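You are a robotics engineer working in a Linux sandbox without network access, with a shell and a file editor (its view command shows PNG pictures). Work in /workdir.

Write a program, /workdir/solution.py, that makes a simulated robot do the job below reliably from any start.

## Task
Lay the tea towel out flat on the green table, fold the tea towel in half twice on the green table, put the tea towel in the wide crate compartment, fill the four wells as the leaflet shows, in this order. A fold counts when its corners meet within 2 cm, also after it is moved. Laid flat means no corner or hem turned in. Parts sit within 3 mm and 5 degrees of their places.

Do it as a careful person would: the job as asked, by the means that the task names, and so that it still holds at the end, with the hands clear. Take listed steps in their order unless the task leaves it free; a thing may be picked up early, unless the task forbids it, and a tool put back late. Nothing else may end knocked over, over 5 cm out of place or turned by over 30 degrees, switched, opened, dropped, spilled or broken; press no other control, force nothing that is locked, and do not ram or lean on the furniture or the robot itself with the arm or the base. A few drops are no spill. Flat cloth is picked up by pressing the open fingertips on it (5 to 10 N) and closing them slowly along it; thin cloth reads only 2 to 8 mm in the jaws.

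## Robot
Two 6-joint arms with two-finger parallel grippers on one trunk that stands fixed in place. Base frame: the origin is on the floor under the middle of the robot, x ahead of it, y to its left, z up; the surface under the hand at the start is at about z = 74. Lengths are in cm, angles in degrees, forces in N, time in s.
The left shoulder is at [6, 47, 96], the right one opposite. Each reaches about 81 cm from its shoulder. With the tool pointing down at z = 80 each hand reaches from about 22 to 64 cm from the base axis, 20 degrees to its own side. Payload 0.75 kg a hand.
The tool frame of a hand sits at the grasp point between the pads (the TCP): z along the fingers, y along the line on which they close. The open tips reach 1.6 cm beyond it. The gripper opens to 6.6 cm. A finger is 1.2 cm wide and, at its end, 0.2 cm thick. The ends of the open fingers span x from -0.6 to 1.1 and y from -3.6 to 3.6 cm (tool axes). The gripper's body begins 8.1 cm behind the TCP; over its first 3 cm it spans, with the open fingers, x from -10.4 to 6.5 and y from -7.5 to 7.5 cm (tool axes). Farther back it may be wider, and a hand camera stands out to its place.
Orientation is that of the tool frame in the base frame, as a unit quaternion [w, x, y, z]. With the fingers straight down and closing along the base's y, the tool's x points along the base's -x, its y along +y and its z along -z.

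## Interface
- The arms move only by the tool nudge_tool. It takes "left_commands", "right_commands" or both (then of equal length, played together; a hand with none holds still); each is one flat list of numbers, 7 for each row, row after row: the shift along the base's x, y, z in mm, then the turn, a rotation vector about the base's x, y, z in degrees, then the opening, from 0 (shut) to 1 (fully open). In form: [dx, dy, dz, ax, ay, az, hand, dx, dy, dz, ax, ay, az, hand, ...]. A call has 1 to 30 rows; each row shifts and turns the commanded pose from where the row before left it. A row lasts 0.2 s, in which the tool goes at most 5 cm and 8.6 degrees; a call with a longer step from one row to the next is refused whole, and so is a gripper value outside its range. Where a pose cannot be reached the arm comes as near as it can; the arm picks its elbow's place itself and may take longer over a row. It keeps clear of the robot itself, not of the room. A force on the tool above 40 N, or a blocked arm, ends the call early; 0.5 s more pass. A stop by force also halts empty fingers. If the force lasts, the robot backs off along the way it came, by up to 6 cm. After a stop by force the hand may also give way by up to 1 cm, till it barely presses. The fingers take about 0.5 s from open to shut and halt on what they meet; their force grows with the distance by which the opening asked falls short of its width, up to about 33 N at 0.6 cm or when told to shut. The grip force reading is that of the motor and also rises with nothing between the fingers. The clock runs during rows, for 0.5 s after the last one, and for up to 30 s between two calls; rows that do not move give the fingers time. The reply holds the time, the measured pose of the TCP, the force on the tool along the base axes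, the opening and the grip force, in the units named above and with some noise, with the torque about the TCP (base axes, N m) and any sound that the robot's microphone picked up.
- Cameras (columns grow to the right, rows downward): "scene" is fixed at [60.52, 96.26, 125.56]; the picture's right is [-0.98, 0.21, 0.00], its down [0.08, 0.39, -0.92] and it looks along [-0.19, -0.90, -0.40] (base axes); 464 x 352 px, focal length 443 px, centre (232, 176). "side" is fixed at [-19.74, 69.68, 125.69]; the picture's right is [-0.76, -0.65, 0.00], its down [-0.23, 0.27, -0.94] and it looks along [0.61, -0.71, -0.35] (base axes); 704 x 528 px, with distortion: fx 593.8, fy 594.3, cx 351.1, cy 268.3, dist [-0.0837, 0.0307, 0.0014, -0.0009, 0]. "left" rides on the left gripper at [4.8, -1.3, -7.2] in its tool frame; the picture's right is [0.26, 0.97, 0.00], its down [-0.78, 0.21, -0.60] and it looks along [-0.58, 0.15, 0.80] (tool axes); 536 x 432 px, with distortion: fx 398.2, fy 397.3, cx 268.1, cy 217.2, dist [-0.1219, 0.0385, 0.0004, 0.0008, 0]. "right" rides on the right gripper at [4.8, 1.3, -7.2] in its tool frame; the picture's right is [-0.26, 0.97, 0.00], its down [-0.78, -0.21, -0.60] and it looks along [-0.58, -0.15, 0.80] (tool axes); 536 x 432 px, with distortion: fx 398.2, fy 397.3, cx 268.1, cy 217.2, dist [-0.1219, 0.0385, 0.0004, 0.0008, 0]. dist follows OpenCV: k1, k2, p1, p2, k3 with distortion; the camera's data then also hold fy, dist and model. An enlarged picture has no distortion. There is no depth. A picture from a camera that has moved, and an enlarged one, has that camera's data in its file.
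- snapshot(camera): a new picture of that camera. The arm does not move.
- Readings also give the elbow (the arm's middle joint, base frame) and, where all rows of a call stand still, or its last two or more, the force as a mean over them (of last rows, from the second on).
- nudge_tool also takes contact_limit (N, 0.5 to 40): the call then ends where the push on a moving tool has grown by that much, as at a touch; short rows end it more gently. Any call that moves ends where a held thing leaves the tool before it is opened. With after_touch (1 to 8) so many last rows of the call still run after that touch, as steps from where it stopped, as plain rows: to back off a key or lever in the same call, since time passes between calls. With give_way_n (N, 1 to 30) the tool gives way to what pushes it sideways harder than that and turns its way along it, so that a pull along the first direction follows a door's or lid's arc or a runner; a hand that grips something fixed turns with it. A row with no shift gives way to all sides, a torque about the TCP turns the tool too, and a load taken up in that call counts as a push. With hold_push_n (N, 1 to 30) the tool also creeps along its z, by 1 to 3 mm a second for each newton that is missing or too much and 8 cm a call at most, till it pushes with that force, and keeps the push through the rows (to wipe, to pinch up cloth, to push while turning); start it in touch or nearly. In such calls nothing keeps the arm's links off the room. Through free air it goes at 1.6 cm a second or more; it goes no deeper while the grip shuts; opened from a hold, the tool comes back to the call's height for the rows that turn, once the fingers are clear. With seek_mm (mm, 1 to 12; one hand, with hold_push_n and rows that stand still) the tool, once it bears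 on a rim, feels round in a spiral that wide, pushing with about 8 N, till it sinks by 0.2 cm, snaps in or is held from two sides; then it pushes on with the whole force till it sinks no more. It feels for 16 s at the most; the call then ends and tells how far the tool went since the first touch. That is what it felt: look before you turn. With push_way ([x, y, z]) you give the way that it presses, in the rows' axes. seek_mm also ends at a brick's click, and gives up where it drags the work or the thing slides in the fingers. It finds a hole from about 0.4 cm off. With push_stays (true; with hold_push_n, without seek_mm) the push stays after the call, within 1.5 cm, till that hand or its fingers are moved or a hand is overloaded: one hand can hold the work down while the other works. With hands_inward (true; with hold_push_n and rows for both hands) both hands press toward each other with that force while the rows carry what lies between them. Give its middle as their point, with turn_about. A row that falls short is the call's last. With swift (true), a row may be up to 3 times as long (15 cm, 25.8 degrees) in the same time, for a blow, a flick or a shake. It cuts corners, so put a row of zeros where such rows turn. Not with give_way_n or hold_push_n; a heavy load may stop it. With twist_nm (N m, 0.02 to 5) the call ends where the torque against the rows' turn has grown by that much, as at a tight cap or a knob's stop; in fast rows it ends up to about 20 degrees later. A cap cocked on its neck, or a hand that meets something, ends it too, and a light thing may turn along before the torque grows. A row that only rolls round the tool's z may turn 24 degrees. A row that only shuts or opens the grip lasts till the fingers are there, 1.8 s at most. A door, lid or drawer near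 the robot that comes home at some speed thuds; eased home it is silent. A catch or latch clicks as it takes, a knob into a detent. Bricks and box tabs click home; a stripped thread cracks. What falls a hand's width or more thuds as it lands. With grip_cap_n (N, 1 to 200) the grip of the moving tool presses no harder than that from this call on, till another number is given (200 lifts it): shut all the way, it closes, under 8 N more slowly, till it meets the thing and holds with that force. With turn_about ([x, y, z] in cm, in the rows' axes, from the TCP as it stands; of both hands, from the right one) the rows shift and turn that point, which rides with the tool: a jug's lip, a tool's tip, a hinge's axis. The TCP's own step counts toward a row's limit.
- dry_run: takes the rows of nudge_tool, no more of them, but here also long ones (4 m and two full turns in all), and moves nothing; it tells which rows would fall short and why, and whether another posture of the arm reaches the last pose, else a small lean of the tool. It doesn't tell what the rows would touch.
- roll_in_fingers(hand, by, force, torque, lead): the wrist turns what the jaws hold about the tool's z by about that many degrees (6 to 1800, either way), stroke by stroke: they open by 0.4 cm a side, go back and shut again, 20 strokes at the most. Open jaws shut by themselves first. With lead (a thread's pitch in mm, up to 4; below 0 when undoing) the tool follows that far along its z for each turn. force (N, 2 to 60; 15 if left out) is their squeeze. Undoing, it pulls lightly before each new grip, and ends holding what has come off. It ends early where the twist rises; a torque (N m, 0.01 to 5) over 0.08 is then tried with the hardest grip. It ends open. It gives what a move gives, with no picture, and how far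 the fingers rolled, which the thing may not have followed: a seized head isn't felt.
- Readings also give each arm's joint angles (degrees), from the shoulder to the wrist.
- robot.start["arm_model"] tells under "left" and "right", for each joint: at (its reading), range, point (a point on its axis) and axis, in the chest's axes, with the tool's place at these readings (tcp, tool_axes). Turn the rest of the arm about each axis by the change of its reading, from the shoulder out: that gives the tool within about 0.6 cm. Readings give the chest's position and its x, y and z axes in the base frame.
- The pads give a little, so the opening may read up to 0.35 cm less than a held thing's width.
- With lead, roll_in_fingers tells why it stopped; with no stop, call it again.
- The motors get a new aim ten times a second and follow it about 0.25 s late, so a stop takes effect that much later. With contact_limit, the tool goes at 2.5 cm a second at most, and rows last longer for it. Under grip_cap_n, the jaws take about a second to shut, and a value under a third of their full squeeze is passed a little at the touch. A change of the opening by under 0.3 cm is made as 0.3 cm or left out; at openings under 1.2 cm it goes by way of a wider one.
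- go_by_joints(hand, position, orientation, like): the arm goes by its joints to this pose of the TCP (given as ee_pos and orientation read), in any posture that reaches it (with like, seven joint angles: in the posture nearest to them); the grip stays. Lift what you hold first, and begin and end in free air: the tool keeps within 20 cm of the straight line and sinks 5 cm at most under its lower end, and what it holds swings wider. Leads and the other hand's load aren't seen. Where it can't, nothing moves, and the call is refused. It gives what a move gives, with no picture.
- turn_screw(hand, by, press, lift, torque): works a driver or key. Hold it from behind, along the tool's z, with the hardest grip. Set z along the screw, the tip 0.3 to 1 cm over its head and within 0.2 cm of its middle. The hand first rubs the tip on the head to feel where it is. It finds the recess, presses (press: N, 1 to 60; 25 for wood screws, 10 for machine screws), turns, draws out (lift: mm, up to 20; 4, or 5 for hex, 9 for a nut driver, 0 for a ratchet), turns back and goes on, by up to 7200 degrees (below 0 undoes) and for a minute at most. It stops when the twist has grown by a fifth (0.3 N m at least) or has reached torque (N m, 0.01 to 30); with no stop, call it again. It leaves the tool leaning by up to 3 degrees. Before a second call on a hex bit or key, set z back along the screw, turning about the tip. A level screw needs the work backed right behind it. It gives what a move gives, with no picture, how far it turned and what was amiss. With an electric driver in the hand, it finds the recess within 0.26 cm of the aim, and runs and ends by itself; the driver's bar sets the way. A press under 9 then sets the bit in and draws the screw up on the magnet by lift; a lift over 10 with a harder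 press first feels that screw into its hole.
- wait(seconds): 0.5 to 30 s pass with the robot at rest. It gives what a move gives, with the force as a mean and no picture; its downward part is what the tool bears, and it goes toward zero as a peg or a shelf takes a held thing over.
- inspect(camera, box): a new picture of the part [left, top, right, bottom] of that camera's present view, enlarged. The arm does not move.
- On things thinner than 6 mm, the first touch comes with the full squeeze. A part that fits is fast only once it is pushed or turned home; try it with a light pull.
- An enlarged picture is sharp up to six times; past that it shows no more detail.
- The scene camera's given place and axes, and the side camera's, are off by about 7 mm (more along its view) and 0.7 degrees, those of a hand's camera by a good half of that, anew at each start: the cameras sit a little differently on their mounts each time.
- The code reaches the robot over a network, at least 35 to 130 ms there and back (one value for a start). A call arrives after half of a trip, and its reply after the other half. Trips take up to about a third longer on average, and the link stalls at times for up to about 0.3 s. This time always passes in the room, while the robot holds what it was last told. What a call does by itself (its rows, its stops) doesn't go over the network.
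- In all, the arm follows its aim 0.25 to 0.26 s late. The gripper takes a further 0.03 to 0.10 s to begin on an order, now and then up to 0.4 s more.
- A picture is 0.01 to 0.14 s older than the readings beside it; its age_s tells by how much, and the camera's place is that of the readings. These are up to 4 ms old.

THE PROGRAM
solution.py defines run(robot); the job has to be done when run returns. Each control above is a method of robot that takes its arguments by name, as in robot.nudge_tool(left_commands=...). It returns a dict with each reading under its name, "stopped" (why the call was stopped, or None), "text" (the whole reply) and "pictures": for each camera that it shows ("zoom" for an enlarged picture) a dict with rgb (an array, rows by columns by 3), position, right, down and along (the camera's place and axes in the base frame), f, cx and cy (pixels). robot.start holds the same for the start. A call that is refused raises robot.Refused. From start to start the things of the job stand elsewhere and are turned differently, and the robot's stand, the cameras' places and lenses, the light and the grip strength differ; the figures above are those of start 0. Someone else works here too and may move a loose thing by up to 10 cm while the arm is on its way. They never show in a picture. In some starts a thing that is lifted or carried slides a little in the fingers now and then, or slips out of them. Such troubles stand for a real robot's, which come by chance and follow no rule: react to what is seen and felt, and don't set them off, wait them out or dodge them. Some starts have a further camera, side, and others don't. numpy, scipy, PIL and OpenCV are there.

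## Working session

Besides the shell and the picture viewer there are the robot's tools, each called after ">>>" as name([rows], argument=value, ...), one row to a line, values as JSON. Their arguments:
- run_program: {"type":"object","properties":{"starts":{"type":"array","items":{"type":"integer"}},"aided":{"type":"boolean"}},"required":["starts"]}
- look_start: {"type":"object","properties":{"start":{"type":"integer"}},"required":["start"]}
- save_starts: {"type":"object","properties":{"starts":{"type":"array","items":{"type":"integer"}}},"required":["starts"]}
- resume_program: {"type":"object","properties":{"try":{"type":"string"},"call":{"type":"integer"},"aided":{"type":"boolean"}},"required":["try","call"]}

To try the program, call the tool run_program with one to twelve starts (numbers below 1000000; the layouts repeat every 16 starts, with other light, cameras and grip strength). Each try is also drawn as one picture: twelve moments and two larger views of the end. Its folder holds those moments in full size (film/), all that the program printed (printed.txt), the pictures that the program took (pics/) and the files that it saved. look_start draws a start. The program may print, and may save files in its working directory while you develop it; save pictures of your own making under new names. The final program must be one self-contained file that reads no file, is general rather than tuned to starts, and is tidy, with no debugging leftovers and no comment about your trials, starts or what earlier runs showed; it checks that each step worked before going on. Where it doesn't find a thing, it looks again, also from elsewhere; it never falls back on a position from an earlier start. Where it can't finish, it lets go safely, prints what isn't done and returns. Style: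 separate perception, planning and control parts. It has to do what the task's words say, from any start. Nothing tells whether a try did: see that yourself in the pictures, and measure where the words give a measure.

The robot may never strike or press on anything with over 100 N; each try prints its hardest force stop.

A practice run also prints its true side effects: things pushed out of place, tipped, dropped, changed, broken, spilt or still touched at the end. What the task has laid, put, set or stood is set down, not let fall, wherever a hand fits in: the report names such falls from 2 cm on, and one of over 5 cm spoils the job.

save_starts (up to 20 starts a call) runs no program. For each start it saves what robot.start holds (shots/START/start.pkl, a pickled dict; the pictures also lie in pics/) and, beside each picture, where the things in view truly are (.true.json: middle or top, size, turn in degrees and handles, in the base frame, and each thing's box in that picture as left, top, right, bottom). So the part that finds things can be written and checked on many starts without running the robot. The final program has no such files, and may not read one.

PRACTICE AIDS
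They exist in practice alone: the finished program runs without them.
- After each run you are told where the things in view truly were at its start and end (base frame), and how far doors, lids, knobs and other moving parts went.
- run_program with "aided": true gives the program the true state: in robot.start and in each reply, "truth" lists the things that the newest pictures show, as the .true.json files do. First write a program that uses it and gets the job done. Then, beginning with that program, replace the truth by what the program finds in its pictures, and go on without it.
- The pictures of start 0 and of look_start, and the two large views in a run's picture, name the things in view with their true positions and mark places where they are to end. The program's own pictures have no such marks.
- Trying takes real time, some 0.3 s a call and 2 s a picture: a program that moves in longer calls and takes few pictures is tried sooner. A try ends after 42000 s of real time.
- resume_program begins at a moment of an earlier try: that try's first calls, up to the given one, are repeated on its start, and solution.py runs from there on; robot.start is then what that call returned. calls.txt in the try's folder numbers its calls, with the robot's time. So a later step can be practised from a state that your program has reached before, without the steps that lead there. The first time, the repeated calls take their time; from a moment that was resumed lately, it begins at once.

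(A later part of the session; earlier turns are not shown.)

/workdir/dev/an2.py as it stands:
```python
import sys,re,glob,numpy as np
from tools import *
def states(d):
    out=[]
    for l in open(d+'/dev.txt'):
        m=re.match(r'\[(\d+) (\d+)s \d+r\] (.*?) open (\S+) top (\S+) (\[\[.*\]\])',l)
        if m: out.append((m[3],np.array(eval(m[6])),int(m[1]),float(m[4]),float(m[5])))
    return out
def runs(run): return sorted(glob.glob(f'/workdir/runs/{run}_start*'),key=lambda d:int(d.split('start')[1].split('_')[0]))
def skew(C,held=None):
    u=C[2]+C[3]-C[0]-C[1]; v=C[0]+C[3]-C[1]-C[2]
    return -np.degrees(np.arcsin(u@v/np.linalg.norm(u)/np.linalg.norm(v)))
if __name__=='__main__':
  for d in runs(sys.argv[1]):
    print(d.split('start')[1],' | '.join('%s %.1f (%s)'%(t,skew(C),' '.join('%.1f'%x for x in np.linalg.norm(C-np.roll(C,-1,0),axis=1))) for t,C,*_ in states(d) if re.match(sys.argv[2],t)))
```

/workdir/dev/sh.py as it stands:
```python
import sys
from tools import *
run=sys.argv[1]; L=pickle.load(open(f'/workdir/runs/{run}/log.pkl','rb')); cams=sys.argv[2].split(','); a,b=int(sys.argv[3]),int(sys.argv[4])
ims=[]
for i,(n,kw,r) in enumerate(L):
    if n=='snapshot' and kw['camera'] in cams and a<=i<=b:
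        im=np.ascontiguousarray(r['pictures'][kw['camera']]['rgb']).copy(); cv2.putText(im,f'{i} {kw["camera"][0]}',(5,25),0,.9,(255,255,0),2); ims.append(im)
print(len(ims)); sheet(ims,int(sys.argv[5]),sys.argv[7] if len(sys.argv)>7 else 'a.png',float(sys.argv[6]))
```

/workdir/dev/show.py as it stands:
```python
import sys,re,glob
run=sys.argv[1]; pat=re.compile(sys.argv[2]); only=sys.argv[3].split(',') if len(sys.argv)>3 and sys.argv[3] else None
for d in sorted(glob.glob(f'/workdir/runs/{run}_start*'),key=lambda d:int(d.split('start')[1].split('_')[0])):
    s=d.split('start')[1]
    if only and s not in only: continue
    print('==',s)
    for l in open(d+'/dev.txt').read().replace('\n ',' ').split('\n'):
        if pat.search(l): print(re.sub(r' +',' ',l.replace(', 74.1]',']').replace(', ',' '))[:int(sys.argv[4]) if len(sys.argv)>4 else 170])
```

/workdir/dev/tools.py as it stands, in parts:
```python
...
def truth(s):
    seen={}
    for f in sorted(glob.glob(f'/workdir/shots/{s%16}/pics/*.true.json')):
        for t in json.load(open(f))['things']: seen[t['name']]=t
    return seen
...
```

```bash
cd /workdir; python3 dev/show.py 013 'variant|GAP|Failure|Error' '' 150 | sed 's/array//g' | cut -c1-140; python3 dev/show.py 014 'variant|GAP1' '' 150 | sed 's/array//g'
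```

```text
== 3
[21 44s 109r] variant P 1 T1
[88 173s 977r] GAP1 [1.7 3.2] [0.4 4.8]
[98 186s 1049r] GAP1 [2. 3.1] [1.1 4.7]
[106 197s 1113r] GAP1 [2.1 2.9] [1.7 4.5]
[114 206s 1181r] GAP1 [2.5 2.6] [2.2 4.4]
[132 246s 1535r] GAP2 [[ 0.73 1.08] [ 0.42 0.28] [ 2.92 -1.22] [-4.08 -0.12]]
[155 282s 1770r] GAP3 [[-9.15 -2.27] [ 4.85 2.03] [ 7.95 6.53] [-3.65 -6.27]]
== 5
[19 41s 108r] variant Q -1 T1
[69 136s 765r] GAP1 [-2.6 -5.7] [-3.6 -2.4]
[80 150s 839r] GAP1 [-2.7 -5.9] [-4. -1.8]
[88 161s 904r] GAP1 [-3.6 -5.1] [-4.2 -1.3]
[95 169s 961r] GAP1 [-5.1 -3.1] [-4.3 -0.6]
[135 195s 1073r] Traceback (most recent call last): File "solution.py" line 524 in run main(tap) ~~~~^^^^^ File "solution.py" line 830 in ma
<run_path>.Failure: no grip
== 19
[21 44s 118r] variant P -1 T2
[89 190s 1194r] GAP1 [-2.1 -2.1] [-3. -1.1]
[99 202s 1261r] GAP1 [-2.2 -2. ] [-3.2 -0.6]
[107 213s 1337r] GAP1 [-2.3 -1.9] [-3.3 -0.4]
[115 222s 1416r] GAP1 [-2.4 -1.8] [-3.3 -0.2]
[155 244s 1512r] Traceback (most recent call last): File "solution.py" line 524 in run main(tap) ~~~~^^^^^ File "solution.py" line 830 in ma
<run_path>.Failure: no grip
== 21
[19 43s 114r] variant Q 1 T2
[69 134s 724r] GAP1 [-1. 0.3] [1.1 0.1]
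[79 147s 784r] GAP1 [-1. 0.2] [1. 0.2]
[87 158s 848r] GAP1 [-0.8 0.2] [1. 0.2]
[95 168s 910r] GAP1 [-0.9 0.1] [0.9 0.3]
[120 203s 1216r] GAP2 [[-0.48 -3.25] [ 3.52 -7.45] [-3.48 1.25] [ 0.43 9.45]]
[143 238s 1366r] GAP3 [[-0.48 -3.25] [ 3.52 -7.45] [-3.48 1.25] [ 0.43 9.45]]
== 35
[21 43s 114r] variant P 1 T3
[104 201s 1297r] GAP1 [1.4 3.7] [-1.4 4.6]
[115 214s 1374r] GAP1 [1.8 3.5] [-0.7 4.6]
[122 224s 1434r] GAP1 [2.1 3.4] [-0.2 4.6]
[129 232s 1493r] GAP1 [2.5 3.1] [0.4 4.5]
[129 232s 1493r] Traceback (most recent call last): File "solution.py" line 524 in run main(tap) ~~~~^^^^^ File "solution.py" line 830 in ma
<run_path>.Failure: no pose right [36.57 13.88 82.56] -110.53416407513907
== 37
[19 43s 112r] variant Q -1 T3
[71 144s 827r] GAP1 [ 3.3 -4.2] [-1. -4.5]
[82 158s 895r] GAP1 [ 2.6 -4.8] [-1.7 -4.2]
[89 168s 942r] GAP1 [ 1.9 -5.2] [-1.7 -3.1]
[97 178s 1002r] GAP1 [ 1.1 -5.2] [-0.4 0. ]
[135 216s 1407r] Traceback (most recent call last): File "solution.py" line 524 in run main(tap) ~~~~^^^^^ File "solution.py" line 830 in ma
<run_path>.Failure: no grip
== 51
[21 44s 117r] variant Q -1 T1
[99 200s 1219r] GAP1 [ 2. -4.7] [-0.2 -4.3]
[110 213s 1294r] GAP1 [ 1.8 -4.9] [-0.7 -4.2]
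[118 224s 1367r] GAP1 [ 1.2 -4.9] [-0.4 -1.9]
[125 232s 1429r] GAP1 [ 1. -4.9] [-0.1 -0.4]
[164 271s 1820r] Traceback (most recent call last): File "solution.py" line 524 in run main(tap) ~~~~^^^^^ File "solution.py" line 830 in ma
<run_path>.Failure: no grip
== 53
[19 41s 102r] variant P 1 T1
[50 107s 601r] Traceback (most recent call last): File "solution.py" line 524 in run main(tap) ~~~~^^^^^ File "solution.py" line 829 in main
<run_path>.Failure: no pinch right [28.87 10.44]
== 67
[21 46s 119r] variant Q 1 T2
[107 204s 1242r] GAP1 [1.5 2.9] [-0.7 1.9]
[118 219s 1324r] GAP1 [1.8 2.8] [-0.5 2.1]
[125 229s 1386r] GAP1 [2.1 2.6] [-0.3 2.2]
[132 237s 1443r] GAP1 [2.2 2.4] [-0.1 2.3]
[167 281s 1781r] GAP2 [[-3.73 -1.2 ] [ 1.88 0.1 ] [-0.52 -0.6 ] [ 2.38 1.7 ]]
[191 317s 2052r] GAP3 [[ 1.05 -3.05] [ 0.05 0.35] [ 0.15 -0.85] [-1.25 3.55]]
== 69
[19 41s 109r] variant P -1 T2
[70 146s 866r] GAP1 [ 2.1 -3.7] [-0.9 -3.9]
[81 160s 933r] GAP1 [ 1.8 -4.1] [-1.3 -3.7]
[88 169s 980r] GAP1 [ 1.3 -4.2] [-1.7 -3.6]
[96 179s 1051r] GAP1 [ 0.7 -4.4] [-0.6 -0.2]
[96 179s 1051r] Traceback (most recent call last): File "solution.py" line 524 in run main(tap) ~~~~^^^^^ File "solution.py" line 830 in mai
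<run_path>.Failure: no pinch left [47.32 -5.78]
== 83
[21 43s 110r] variant Q 1 T3
[104 189s 1169r] GAP1 [4.5 3.5] [-0.6 5.6]
[114 202s 1251r] GAP1 [4.9 2.8] [1.1 5.7]
[122 213s 1317r] GAP1 [5.2 1.7] [2.3 5. ]
[130 222s 1381r] GAP1 [5.4 0.7] [3.2 4.3]
[146 242s 1503r] Traceback (most recent call last): File "solution.py" line 524 in run main(tap) ~~~~^^^^^ File "solution.py" line 830 in ma
<run_path>.Failure: the right hand cannot reach [54. -5. 79.]
== 85
[19 41s 104r] variant P -1 T3
[69 138s 786r] GAP1 [ 2.7 -3.6] [-0.9 -3.5]
[80 152s 847r] GAP1 [ 2.3 -4. ] [-1.2 -3.5]
[88 162s 907r] GAP1 [ 1.8 -4.1] [-1.6 -3.4]
[96 172s 969r] GAP1 [ 1.4 -4.4] [-0.5 -0.2]
[96 172s 969r] Traceback (most recent call last): File "solution.py" line 524 in run main(tap) ~~~~^^^^^ File "solution.py" line 830 in main
<run_path>.Failure: no pinch left [48.07 -5.67]
== 3
[21 43s 129r] variant {'swing': 0 'sweep': 1.0 'drop': 0.8 'side': 7.6}
[106 175s 959r] GAP1 [-1. 0.] [1.2 1.2]
== 5
[19 41s 126r] variant {'swing': 0 'sweep': 1.0 'drop': 1.8 'side': 7.6}
[80 134s 758r] GAP1 [ 1.1 -0.3] [2.6 2.1]
== 19
[21 44s 131r] variant {'swing': 45 'sweep': 0.0 'drop': 1.8 'side': 7.6}
[99 183s 1075r] GAP1 [-1. 0.3] [1.7 1.9]
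== 21
[19 42s 126r] variant {'swing': 45 'sweep': 1.0 'drop': 0.8 'side': 7.6}
[80 133s 781r] GAP1 [-0.6 -0.2] [0.8 0.9]
== 35
[21 42s 127r] variant {'swing': 0 'sweep': 1.0 'drop': 0.8 'side': 5.5}
[98 160s 908r] GAP1 [ 3.7 -0.9] [0.9 2.6]
== 37
[19 42s 141r] variant {'swing': 0 'sweep': 0.0 'drop': 1.8 'side': 5.5}
[102 194s 1120r] GAP1 [1.9 1.1] [-0.1 3.1]
== 51
[21 42s 124r] variant {'swing': 45 'sweep': 1.0 'drop': 1.8 'side': 5.5}
[124 188s 1097r] GAP1 [ 0.4 -0.3] [1. 0.]
== 53
[19 41s 133r] variant {'swing': 45 'sweep': 1.0 'drop': 0.8 'side': 5.5}
[92 146s 913r] GAP1 [-0.1 -0.2] [1.8 0.8]
== 67
[21 45s 146r] variant {'swing': 0 'sweep': 0.0 'drop': 0.8 'side': 7.6}
[99 194s 1210r] GAP1 [ 1.2 -0.3] [1.3 1.4]
== 69
[19 41s 134r] variant {'swing': 0 'sweep': 1.0 'drop': 1.8 'side': 7.6}
[97 157s 960r] GAP1 [ 2.2 -1. ] [1.4 1.8]
== 83
[21 42s 138r] variant {'swing': 45 'sweep': 1.0 'drop': 1.8 'side': 7.6}
[99 166s 1037r] GAP1 [ 0.4 -0.3] [2.4 1.6]
== 85
[19 40s 129r] variant {'swing': 45 'sweep': 0.0 'drop': 0.8 'side': 7.6}
[91 162s 995r] GAP1 [-0.3 -0.1] [2.6 0.9]
```

```bash
cd /workdir/dev; python3 -c "
from tools import *
for s in range(16):
    T=truth(s); print(s,'tab',T['green table']['top'][:2],'crate',T['gift crate']['centre'][:2],'tw',[c[:2] for c in T['tea towel']['own_corners']],[ (n.split()[-1][:3],)+tuple(T[n]['centre'][:2]) for n in ('candle tin','wax melt bar','blue matchbox','small oil bottle')])
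" | sed 's/, /,/g'
```

```text
0 tab [54.9,-14.0] crate [42.0,-44.0] tw [[42.8,6.0],[51.4,5.0],[61.1,6.0],[52.5,-19.1]] [('tin',71.5,28.7),('bar',50.0,11.7),('mat',51.9,35.8),('bot',39.9,23.8)]
1 tab [54.9,-19.0] crate [42.0,-49.0] tw [[36.3,-1.5],[44.1,-1.4],[51.6,3.2],[53.2,-23.7]] [('tin',57.5,0.9),('bar',54.2,16.1),('mat',39.7,16.6),('bot',34.4,24.8)]Traceback (most recent call last):
  File "<string>", line 4, in <module>
    T=truth(s); print(s,'tab',T['green table']['top'][:2],'crate',T['gift crate']['centre'][:2],'tw',[c[:2] for c in T['tea towel']['own_corners']],[ (n.split()[-1][:3],)+tuple(T[n]['centre'][:2]) for n in ('candle tin','wax melt bar','blue matchbox','small oil bottle')])
                                                                  ~^^^^^^^^^^^^^^
KeyError: 'gift crate'
```

```bash
cd /workdir/dev; cat > /tmp/a.py <<'E'
import sys; sys.path.insert(0,'/workdir/dev')
from an2 import *
for d in runs('014'):
    S={t:C for t,C,*_ in states(d)}; N={t:n for t,C,n,*_ in states(d)}
    print(d.split('start')[1],' | '.join('%s F%s H%s'%(t,(S[t][2]-S[t][3]).round(1),(S[t][1]-S[t][0]).round(1)) for t in('FOLD1','hung2','flipped2','FOLD2') if t in S),[N.get(t) for t in('FOLD1','hung2','flipped2','FOLD2')])
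E
python3 /tmp/a.py | sed 's/  */ /g'; python3 sh.py 014_start51 left,right,scene,side 118 165 5 0.6
```

```text
3 FOLD1 F[-1. 0. 0.4] H[1.2 1.2 0.2] | hung2 F[-1.7 2.5 -0.1] H[-0.1 1.2 1.2] | flipped2 F[-3.1 3. 0. ] H[-0.3 0.8 1.6] | FOLD2 F[-3.1 3.1 0. ] H[1. 1.2 0.2] [106, 117, 120, 132]
5 FOLD1 F[ 1.1 -0.3 0.3] H[2.6 2.1 0.1] [80, None, None, None]
19 FOLD1 F[-1. 0.3 0.1] H[1.7 1.9 0.2] [99, None, None, None]
21 FOLD1 F[-0.6 -0.2 0.5] H[0.8 0.9 0.5] [80, None, None, None]
35 FOLD1 F[ 3.7 -0.9 -0.8] H[0.9 2.6 0.3] | hung2 F[2.3 2.3 2.2] H[-1.8 3.2 10.1] | flipped2 F[-0.2 5.6 0. ] H[-2.5 2.5 10.5] | FOLD2 F[-0.3 5.7 0. ] H[ 1.4 -9.6 0. ] [98, 111, 114, 126]
37 FOLD1 F[1.9 1.1 0.9] H[-0.1 3.1 0.2] | hung2 F[-1.4 3.6 0.3] H[-0.7 1.4 1.9] | flipped2 F[-0.9 3.4 0. ] H[-0.8 0.6 2. ] | FOLD2 F[-0.9 3.5 0. ] H[-0.8 1.3 1. ] [102, 113, 116, 128]
51 FOLD1 F[ 0.4 -0.3 -0.8] H[1. 0. 0.2] [124, None, None, None]
53 FOLD1 F[-0.1 -0.2 1.2] H[1.8 0.8 0.4] | hung2 F[0.5 1.8 2. ] H[-2.7 3.4 4.7] | flipped2 F[-3.1 5. 0. ] H[-1.8 3.4 5.3] | FOLD2 F[-3.5 4.8 0. ] H[-1.1 -0.9 0.6] [92, 104, 107, 119]
67 FOLD1 F[ 1.2 -0.3 -0.6] H[1.3 1.4 0.2] | hung2 F[-1. 1. 0.3] H[-0.6 1.3 1.1] | flipped2 F[-1.8 3. 1. ] H[-1. 1. 1.5] | FOLD2 F[-2. 3. 0.6] H[-2. 1.1 0.5] [99, 110, 113, 125]
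69 FOLD1 F[ 2.2 -1. 0.7] H[1.4 1.8 0.4] | hung2 F[ 3.2 -0.1 0.5] H[-5. -2.2 6. ] | flipped2 F[2.2 0.1 0. ] H[-3.6 2.2 5.6] | FOLD2 F[2.3 0.1 0. ] H[-3. -0.7 1.3] [97, 108, 111, 123]
83 FOLD1 F[ 0.4 -0.3 0.1] H[2.4 1.6 1.5] [99, None, None, None]
85 FOLD1 F[-0.3 -0.1 0.4] H[2.6 0.9 0.2] [91, None, None, None]
5
```

View /workdir/view/a.png

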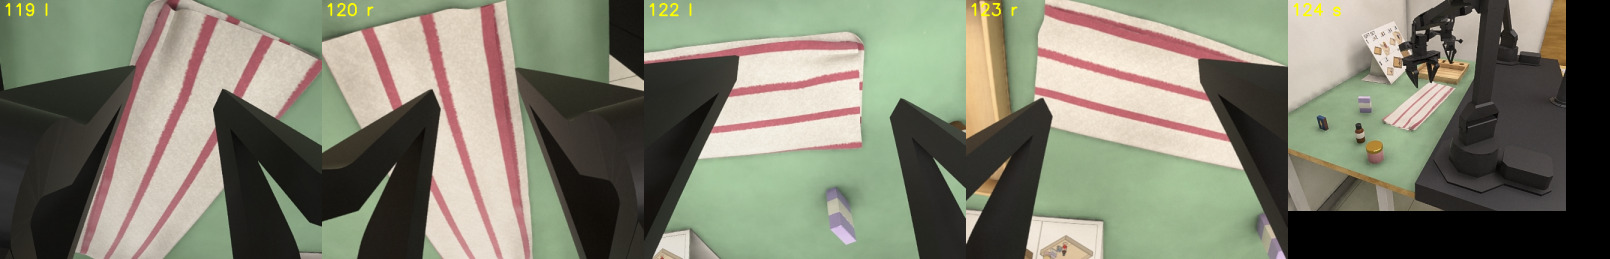

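```bash
cd /workdir/dev; python3 sh.py 014_start67 left,right,scene,side 96 130 5 0.7
```

```text
18
```

View /workdir/view/a.png

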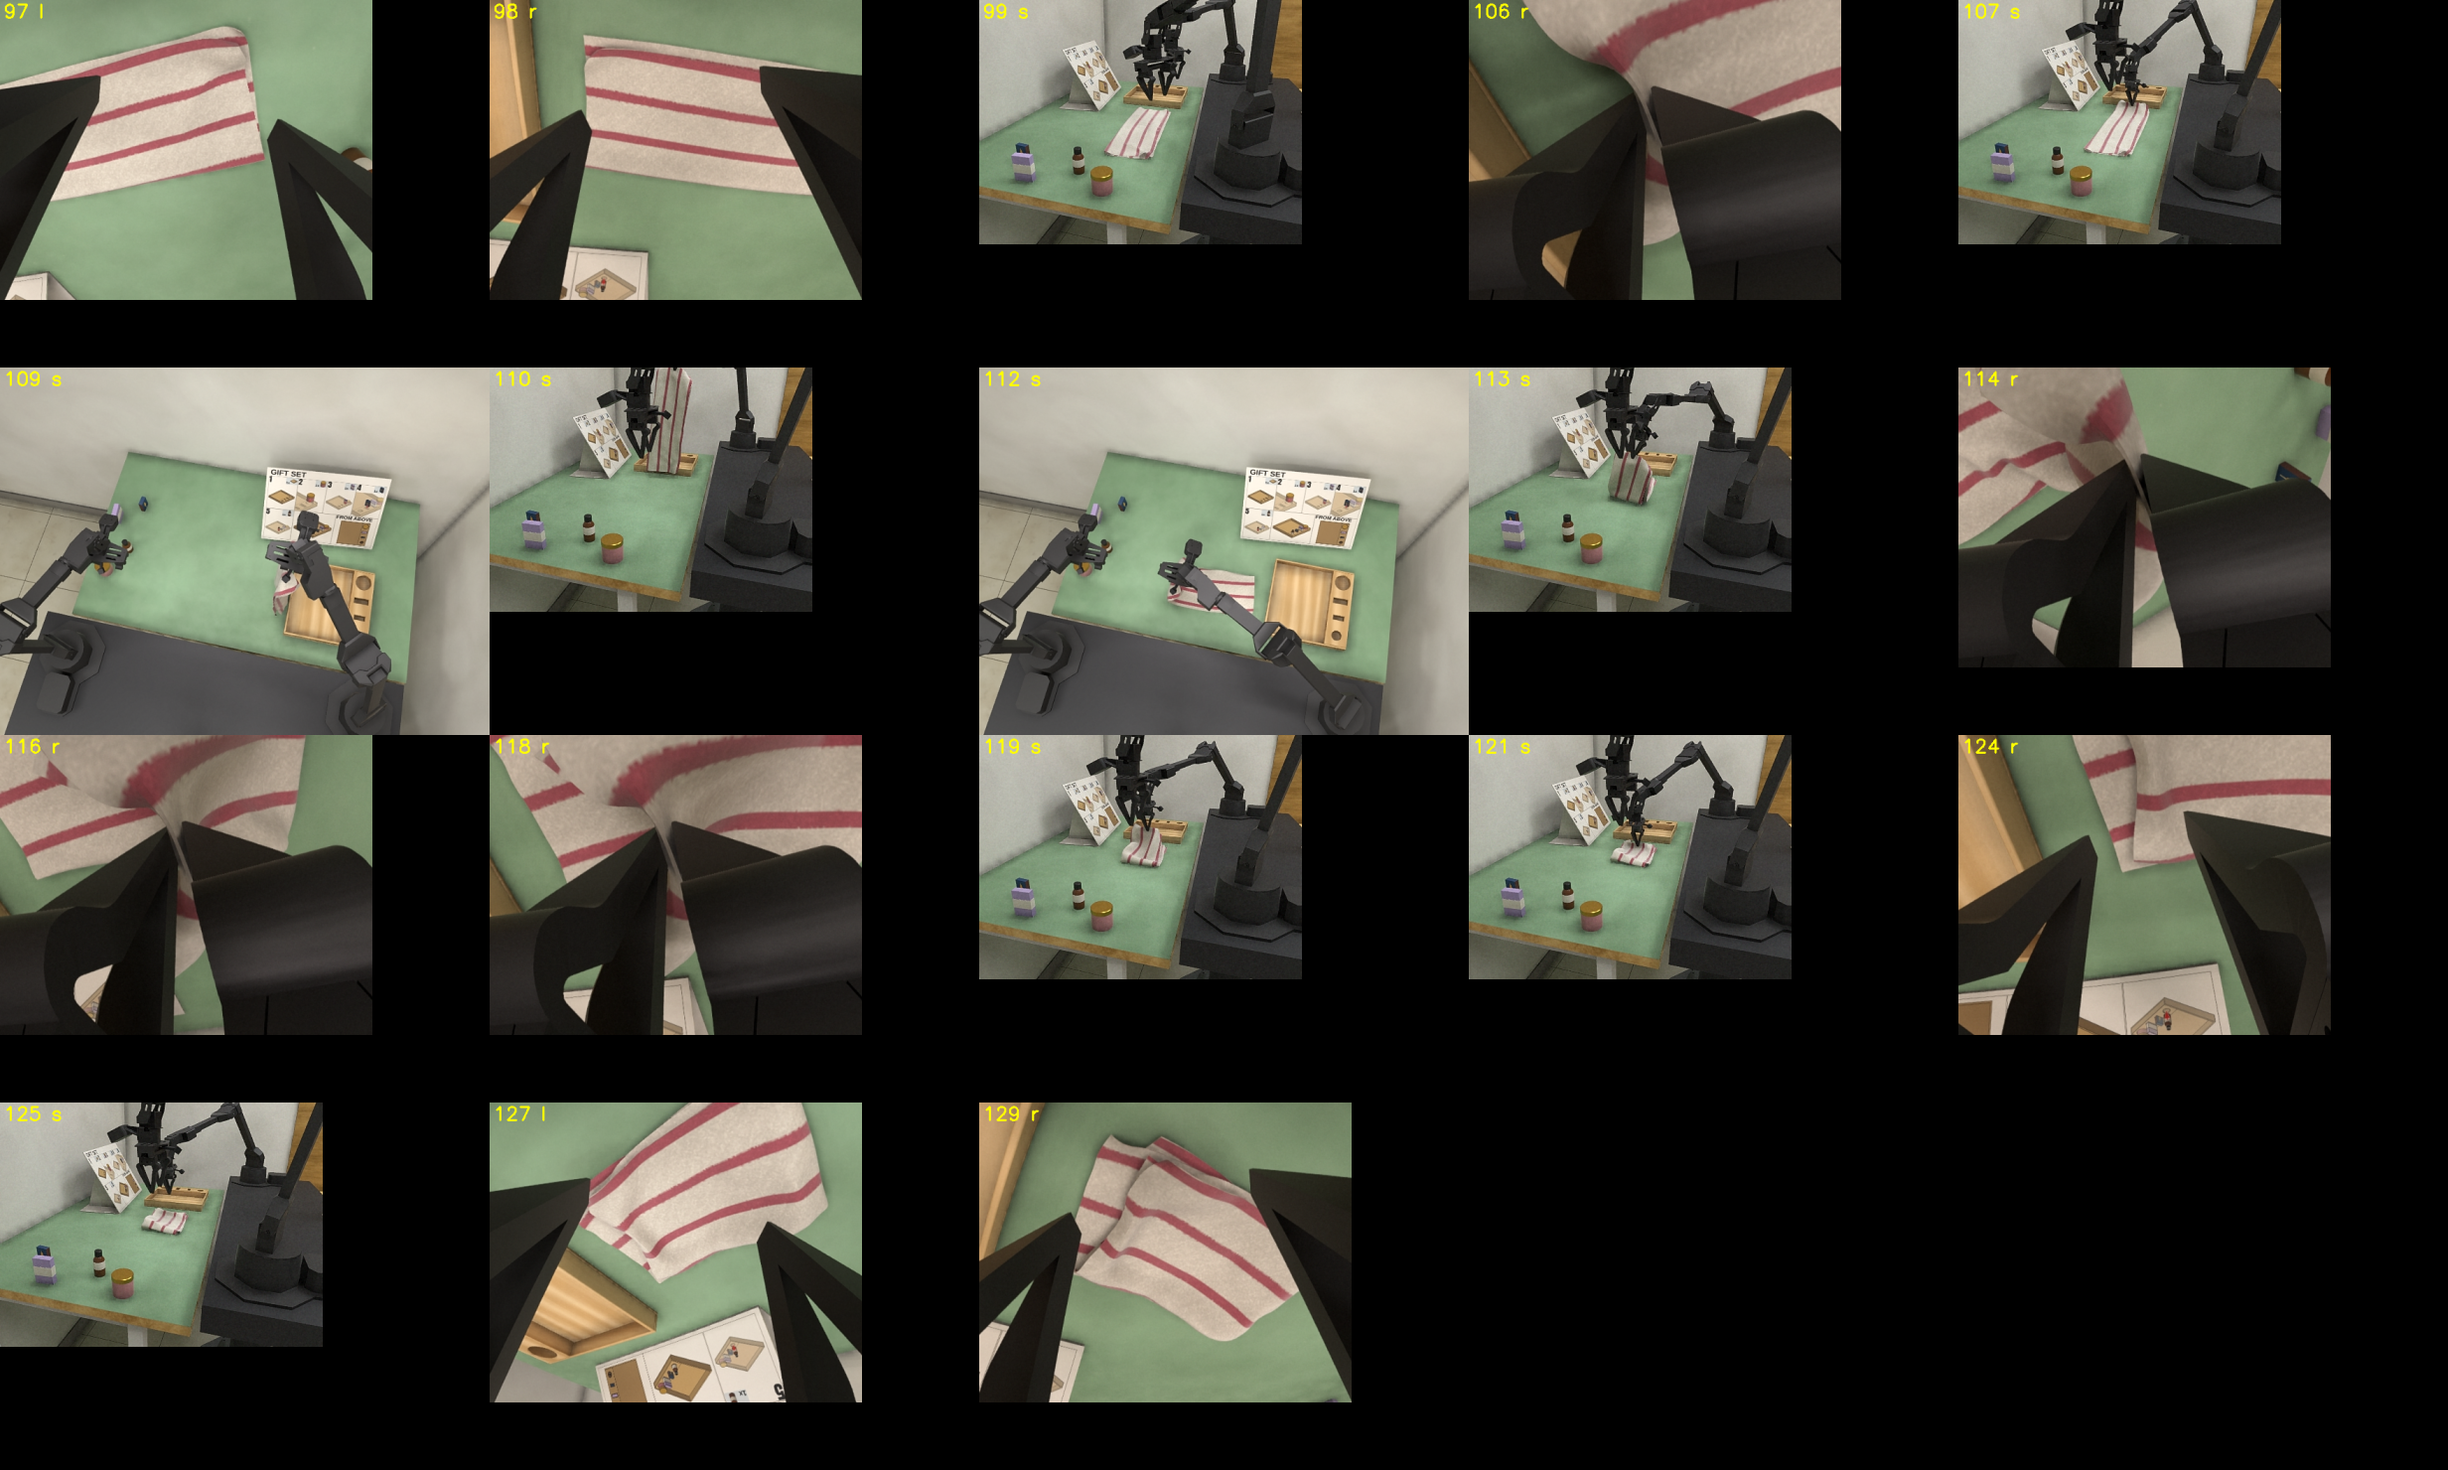

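```bash
cd /workdir; sed -n 1,96p dev/e10.py | cut -c1-260 | grep -n -A22 'def fold' | head -70; python3 dev/show.py 011 'variant|GAP|gap' '' 130 | sed 's/array//g' | head -50; python3 dev/show.py 012 'variant|GAP|gap' '' 130 | sed 's/array//g' | head -60
```

```text
== 3
[80 140s 591r] FOLD1 variant 0
== 5
[80 150s 616r] FOLD1 variant 1
[100 174s 739r] GAP1 [3.9 0.3] [ 6.1 -1.9]
[104 178s 750r] FOLD2 variant 1
[125 213s 1007r] GAP2 [[ 4.1 -0.2] [ 0. 0. ] [-1.2 2.1] [ 5.5 1.3]]
[127 217s 1014r] MOVE variant 0
[146 252s 1336r] GAP3 [[ 1.5 -4.1] [ 0. 0. ] [ -3.6 -13. ] [ -5.2 -19.5]]
== 19
[87 153s 690r] FOLD1 variant 2
[107 189s 911r] GAP1 [6.9 0. ] [6.3 0.1]
[111 192s 920r] FOLD2 variant 2
[132 226s 1150r] GAP2 [[ 6.6 0. ] [ 0. 0. ] [ 9.2 24.2] [ 2.5 8.7]]
[134 229s 1158r] MOVE variant 0
== 21
== 35
[80 135s 536r] FOLD1 variant 0
[100 167s 714r] GAP1 [1. 0.4] [3.5 0.3]
[104 170s 722r] FOLD2 variant 1
[125 198s 886r] GAP2 [[ 0.8 0.5] [ 0. 0. ] [-2.4 2.6] [ 1.8 1. ]]
[127 201s 893r] MOVE variant 1
[146 240s 1207r] GAP3 [[ -1.4 -1.4] [ 0. 0. ] [ -1.2 -16.1] [ -7.1 -20.4]]
== 37
[80 142s 562r] FOLD1 variant 1
[100 181s 803r] GAP1 [4.2 0.1] [ 0.4 -3.9]
[104 184s 811r] FOLD2 variant 2
[124 217s 1057r] GAP2 [[ 4.5 0.1] [ 0. 0. ] [-2.1 23.3] [ 3.5 4.5]]
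[126 221s 1064r] MOVE variant 1
== 51
[80 139s 561r] FOLD1 variant 2
[100 170s 768r] GAP1 [6.1 0.4] [6.4 0.5]
[104 174s 776r] FOLD2 variant 0
[125 202s 932r] GAP2 [[ 6.4 0. ] [ 0. 0. ] [ 0.3 5.7] [ 6. -0.5]]
[127 206s 939r] MOVE variant 2
[145 239s 1228r] GAP3 [[ -0.8 -5.8] [ 0. 0. ] [-11.3 -16.8] [ -7.9 -21.2]]
== 53
[88 154s 646r] FOLD1 variant 3
[116 198s 901r] GAP1 [5.6 2.6] [ 0.1 -1.3]
[120 203s 914r] FOLD2 variant 1
[141 236s 1157r] GAP2 [[4.6 1.4] [0. 0. ] [3.4 3.9] [3.1 1. ]]
[143 240s 1164r] MOVE variant 2
[162 279s 1475r] GAP3 [[ 2.7 -4.9] [ 0. 0. ] [ -5.8 -18.8] [ -7.8 -18.8]]
== 67
[87 160s 753r] FOLD1 variant 0
[107 195s 946r] GAP1 [ 2.9 -0.1] [ 7.8 -2.3]
[111 199s 957r] FOLD2 variant 2
[131 228s 1141r] GAP2 [[ 3.8 0.1] [ 0. 0. ] [ 0.8 16.2] [ 0.1 6. ]]
[133 231s 1149r] MOVE variant 2
== 69
== 3
[82 144s 700r] variant alpha 0 tilt 0 plow 1
[101 181s 991r] GAP1 [-0.1 -0.3] [2.6 0. ]
[125 224s 1331r] GAP2 [[-7.95 12.18] [ 6.95 3.97] [ 3.75 -6.82] [-2.75 -9.32]]
[151 283s 1881r] GAP3 [[ 1.48 8.83] [10.38 2.23] [-7.23 -3.88] [-4.62 -7.17]]
== 5
[80 146s 714r] variant alpha 1 tilt 3 plow 1
[93 178s 1000r] Traceback (most recent call last): File "solution.py" line 521 in run main(tap) ~~~~^^^^^ File "solution.py" line 
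== 19
[90 156s 779r] variant alpha 0 tilt 3 plow 0
[109 192s 1084r] GAP1 [0.8 1.7] [0.8 1.3]
[133 236s 1454r] GAP2 [[-2.85 0.9 ] [ 2.15 0.4 ] [ 3.35 -0.1 ] [-2.65 -1.2 ]]
[160 295s 2044r] GAP3 [[-0.48 2.65] [-1.68 -0.25] [-0.68 1.25] [ 2.82 -3.65]]
== 21
[80 148s 675r] variant alpha 1 tilt 0 plow 1
[94 186s 990r] Traceback (most recent call last): File "solution.py" line 521 in run main(tap) ~~~~^^^^^ File "solution.py" line 7
== 35
[82 139s 639r] variant alpha 0 tilt 3 plow 1
[101 176s 903r] GAP1 [-0.1 1.7] [0.6 2.5]
[125 209s 1141r] GAP2 [[ 0.17 -0.57] [ 1.77 2.03] [ 3.77 0.12] [-5.73 -1.57]]
[151 266s 1698r] GAP3 [[ 3.15 -2.9 ] [ 2.55 1.6 ] [-6.45 5.2 ] [ 0.75 -3.9 ]]
== 37
[80 142s 669r] variant alpha 1 tilt 3 plow 0
[102 195s 1118r] Traceback (most recent call last): File "solution.py" line 521 in run main(tap) ~~~~^^^^^ File "solution.py" line
== 51
[89 151s 751r] variant alpha 1 tilt 0 plow 1
[103 184s 1076r] Traceback (most recent call last): File "solution.py" line 521 in run main(tap) ~~~~^^^^^ File "solution.py" line
== 53
[80 139s 653r] variant alpha 0 tilt 3 plow 1
[107 190s 1023r] GAP1 [1.6 5.5] [-1. 3.5]
[131 236s 1336r] GAP2 [[ -6.4 13.1] [ 6.2 3. ] [ 5.3 -5.3] [ -5.1 -10.8]]
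[158 294s 1775r] GAP3 [[ 4.27 11.15] [ 6.77 2.55] [-4.62 -6.35] [-6.43 -7.35]]
== 67
[95 182s 893r] variant alpha 1 tilt 3 plow 0
[109 221s 1205r] Traceback (most recent call last): File "solution.py" line 521 in run main(tap) ~~~~^^^^^ File "solution.py" line
== 69
[80 138s 626r] variant alpha 0 tilt 0 plow 1
[99 178s 970r] GAP1 [1.3 1.7] [1.7 3. ]
[123 212s 1199r] GAP2 [[-1.13 1.05] [ 3.97 1.35] [ 6.07 0.15] [-8.93 -2.55]]
[149 270s 1782r] GAP3 [[-0.7 3.6] [ 0.3 1.8] [-3.2 3.2] [ 3.6 -8.6]]
== 83
[88 153s 679r] variant alpha 1 tilt 3 plow 1
[102 186s 976r] Traceback (most recent call last): File "solution.py" line 521 in run main(tap) ~~~~^^^^^ File "solution.py" line 
== 85
[80 138s 639r] variant alpha 0 tilt 3 plow 0
[99 178s 955r] GAP1 [4.6 3.4] [1.6 3.2]
[123 216s 1231r] GAP2 [[-6.38 6.3 ] [ 4.23 3.8 ] [ 4.33 -2.3 ] [-2.17 -7.8 ]]
[150 278s 1606r] GAP3 [[ 3.5 2.88] [ 8.8 12.88] [-15.3 -4.02] [ 3. -11.73]]
```

```bash
cd /workdir/dev; sed -i 's/^S=\[.*\]$/S=[0,1,2,3,4,5,8,9,12,13,14,15]/' t8.py; time python3 t8.py
```

```text
real	0m14.987s
user	0m15.036s
sys	0m0.797s
```

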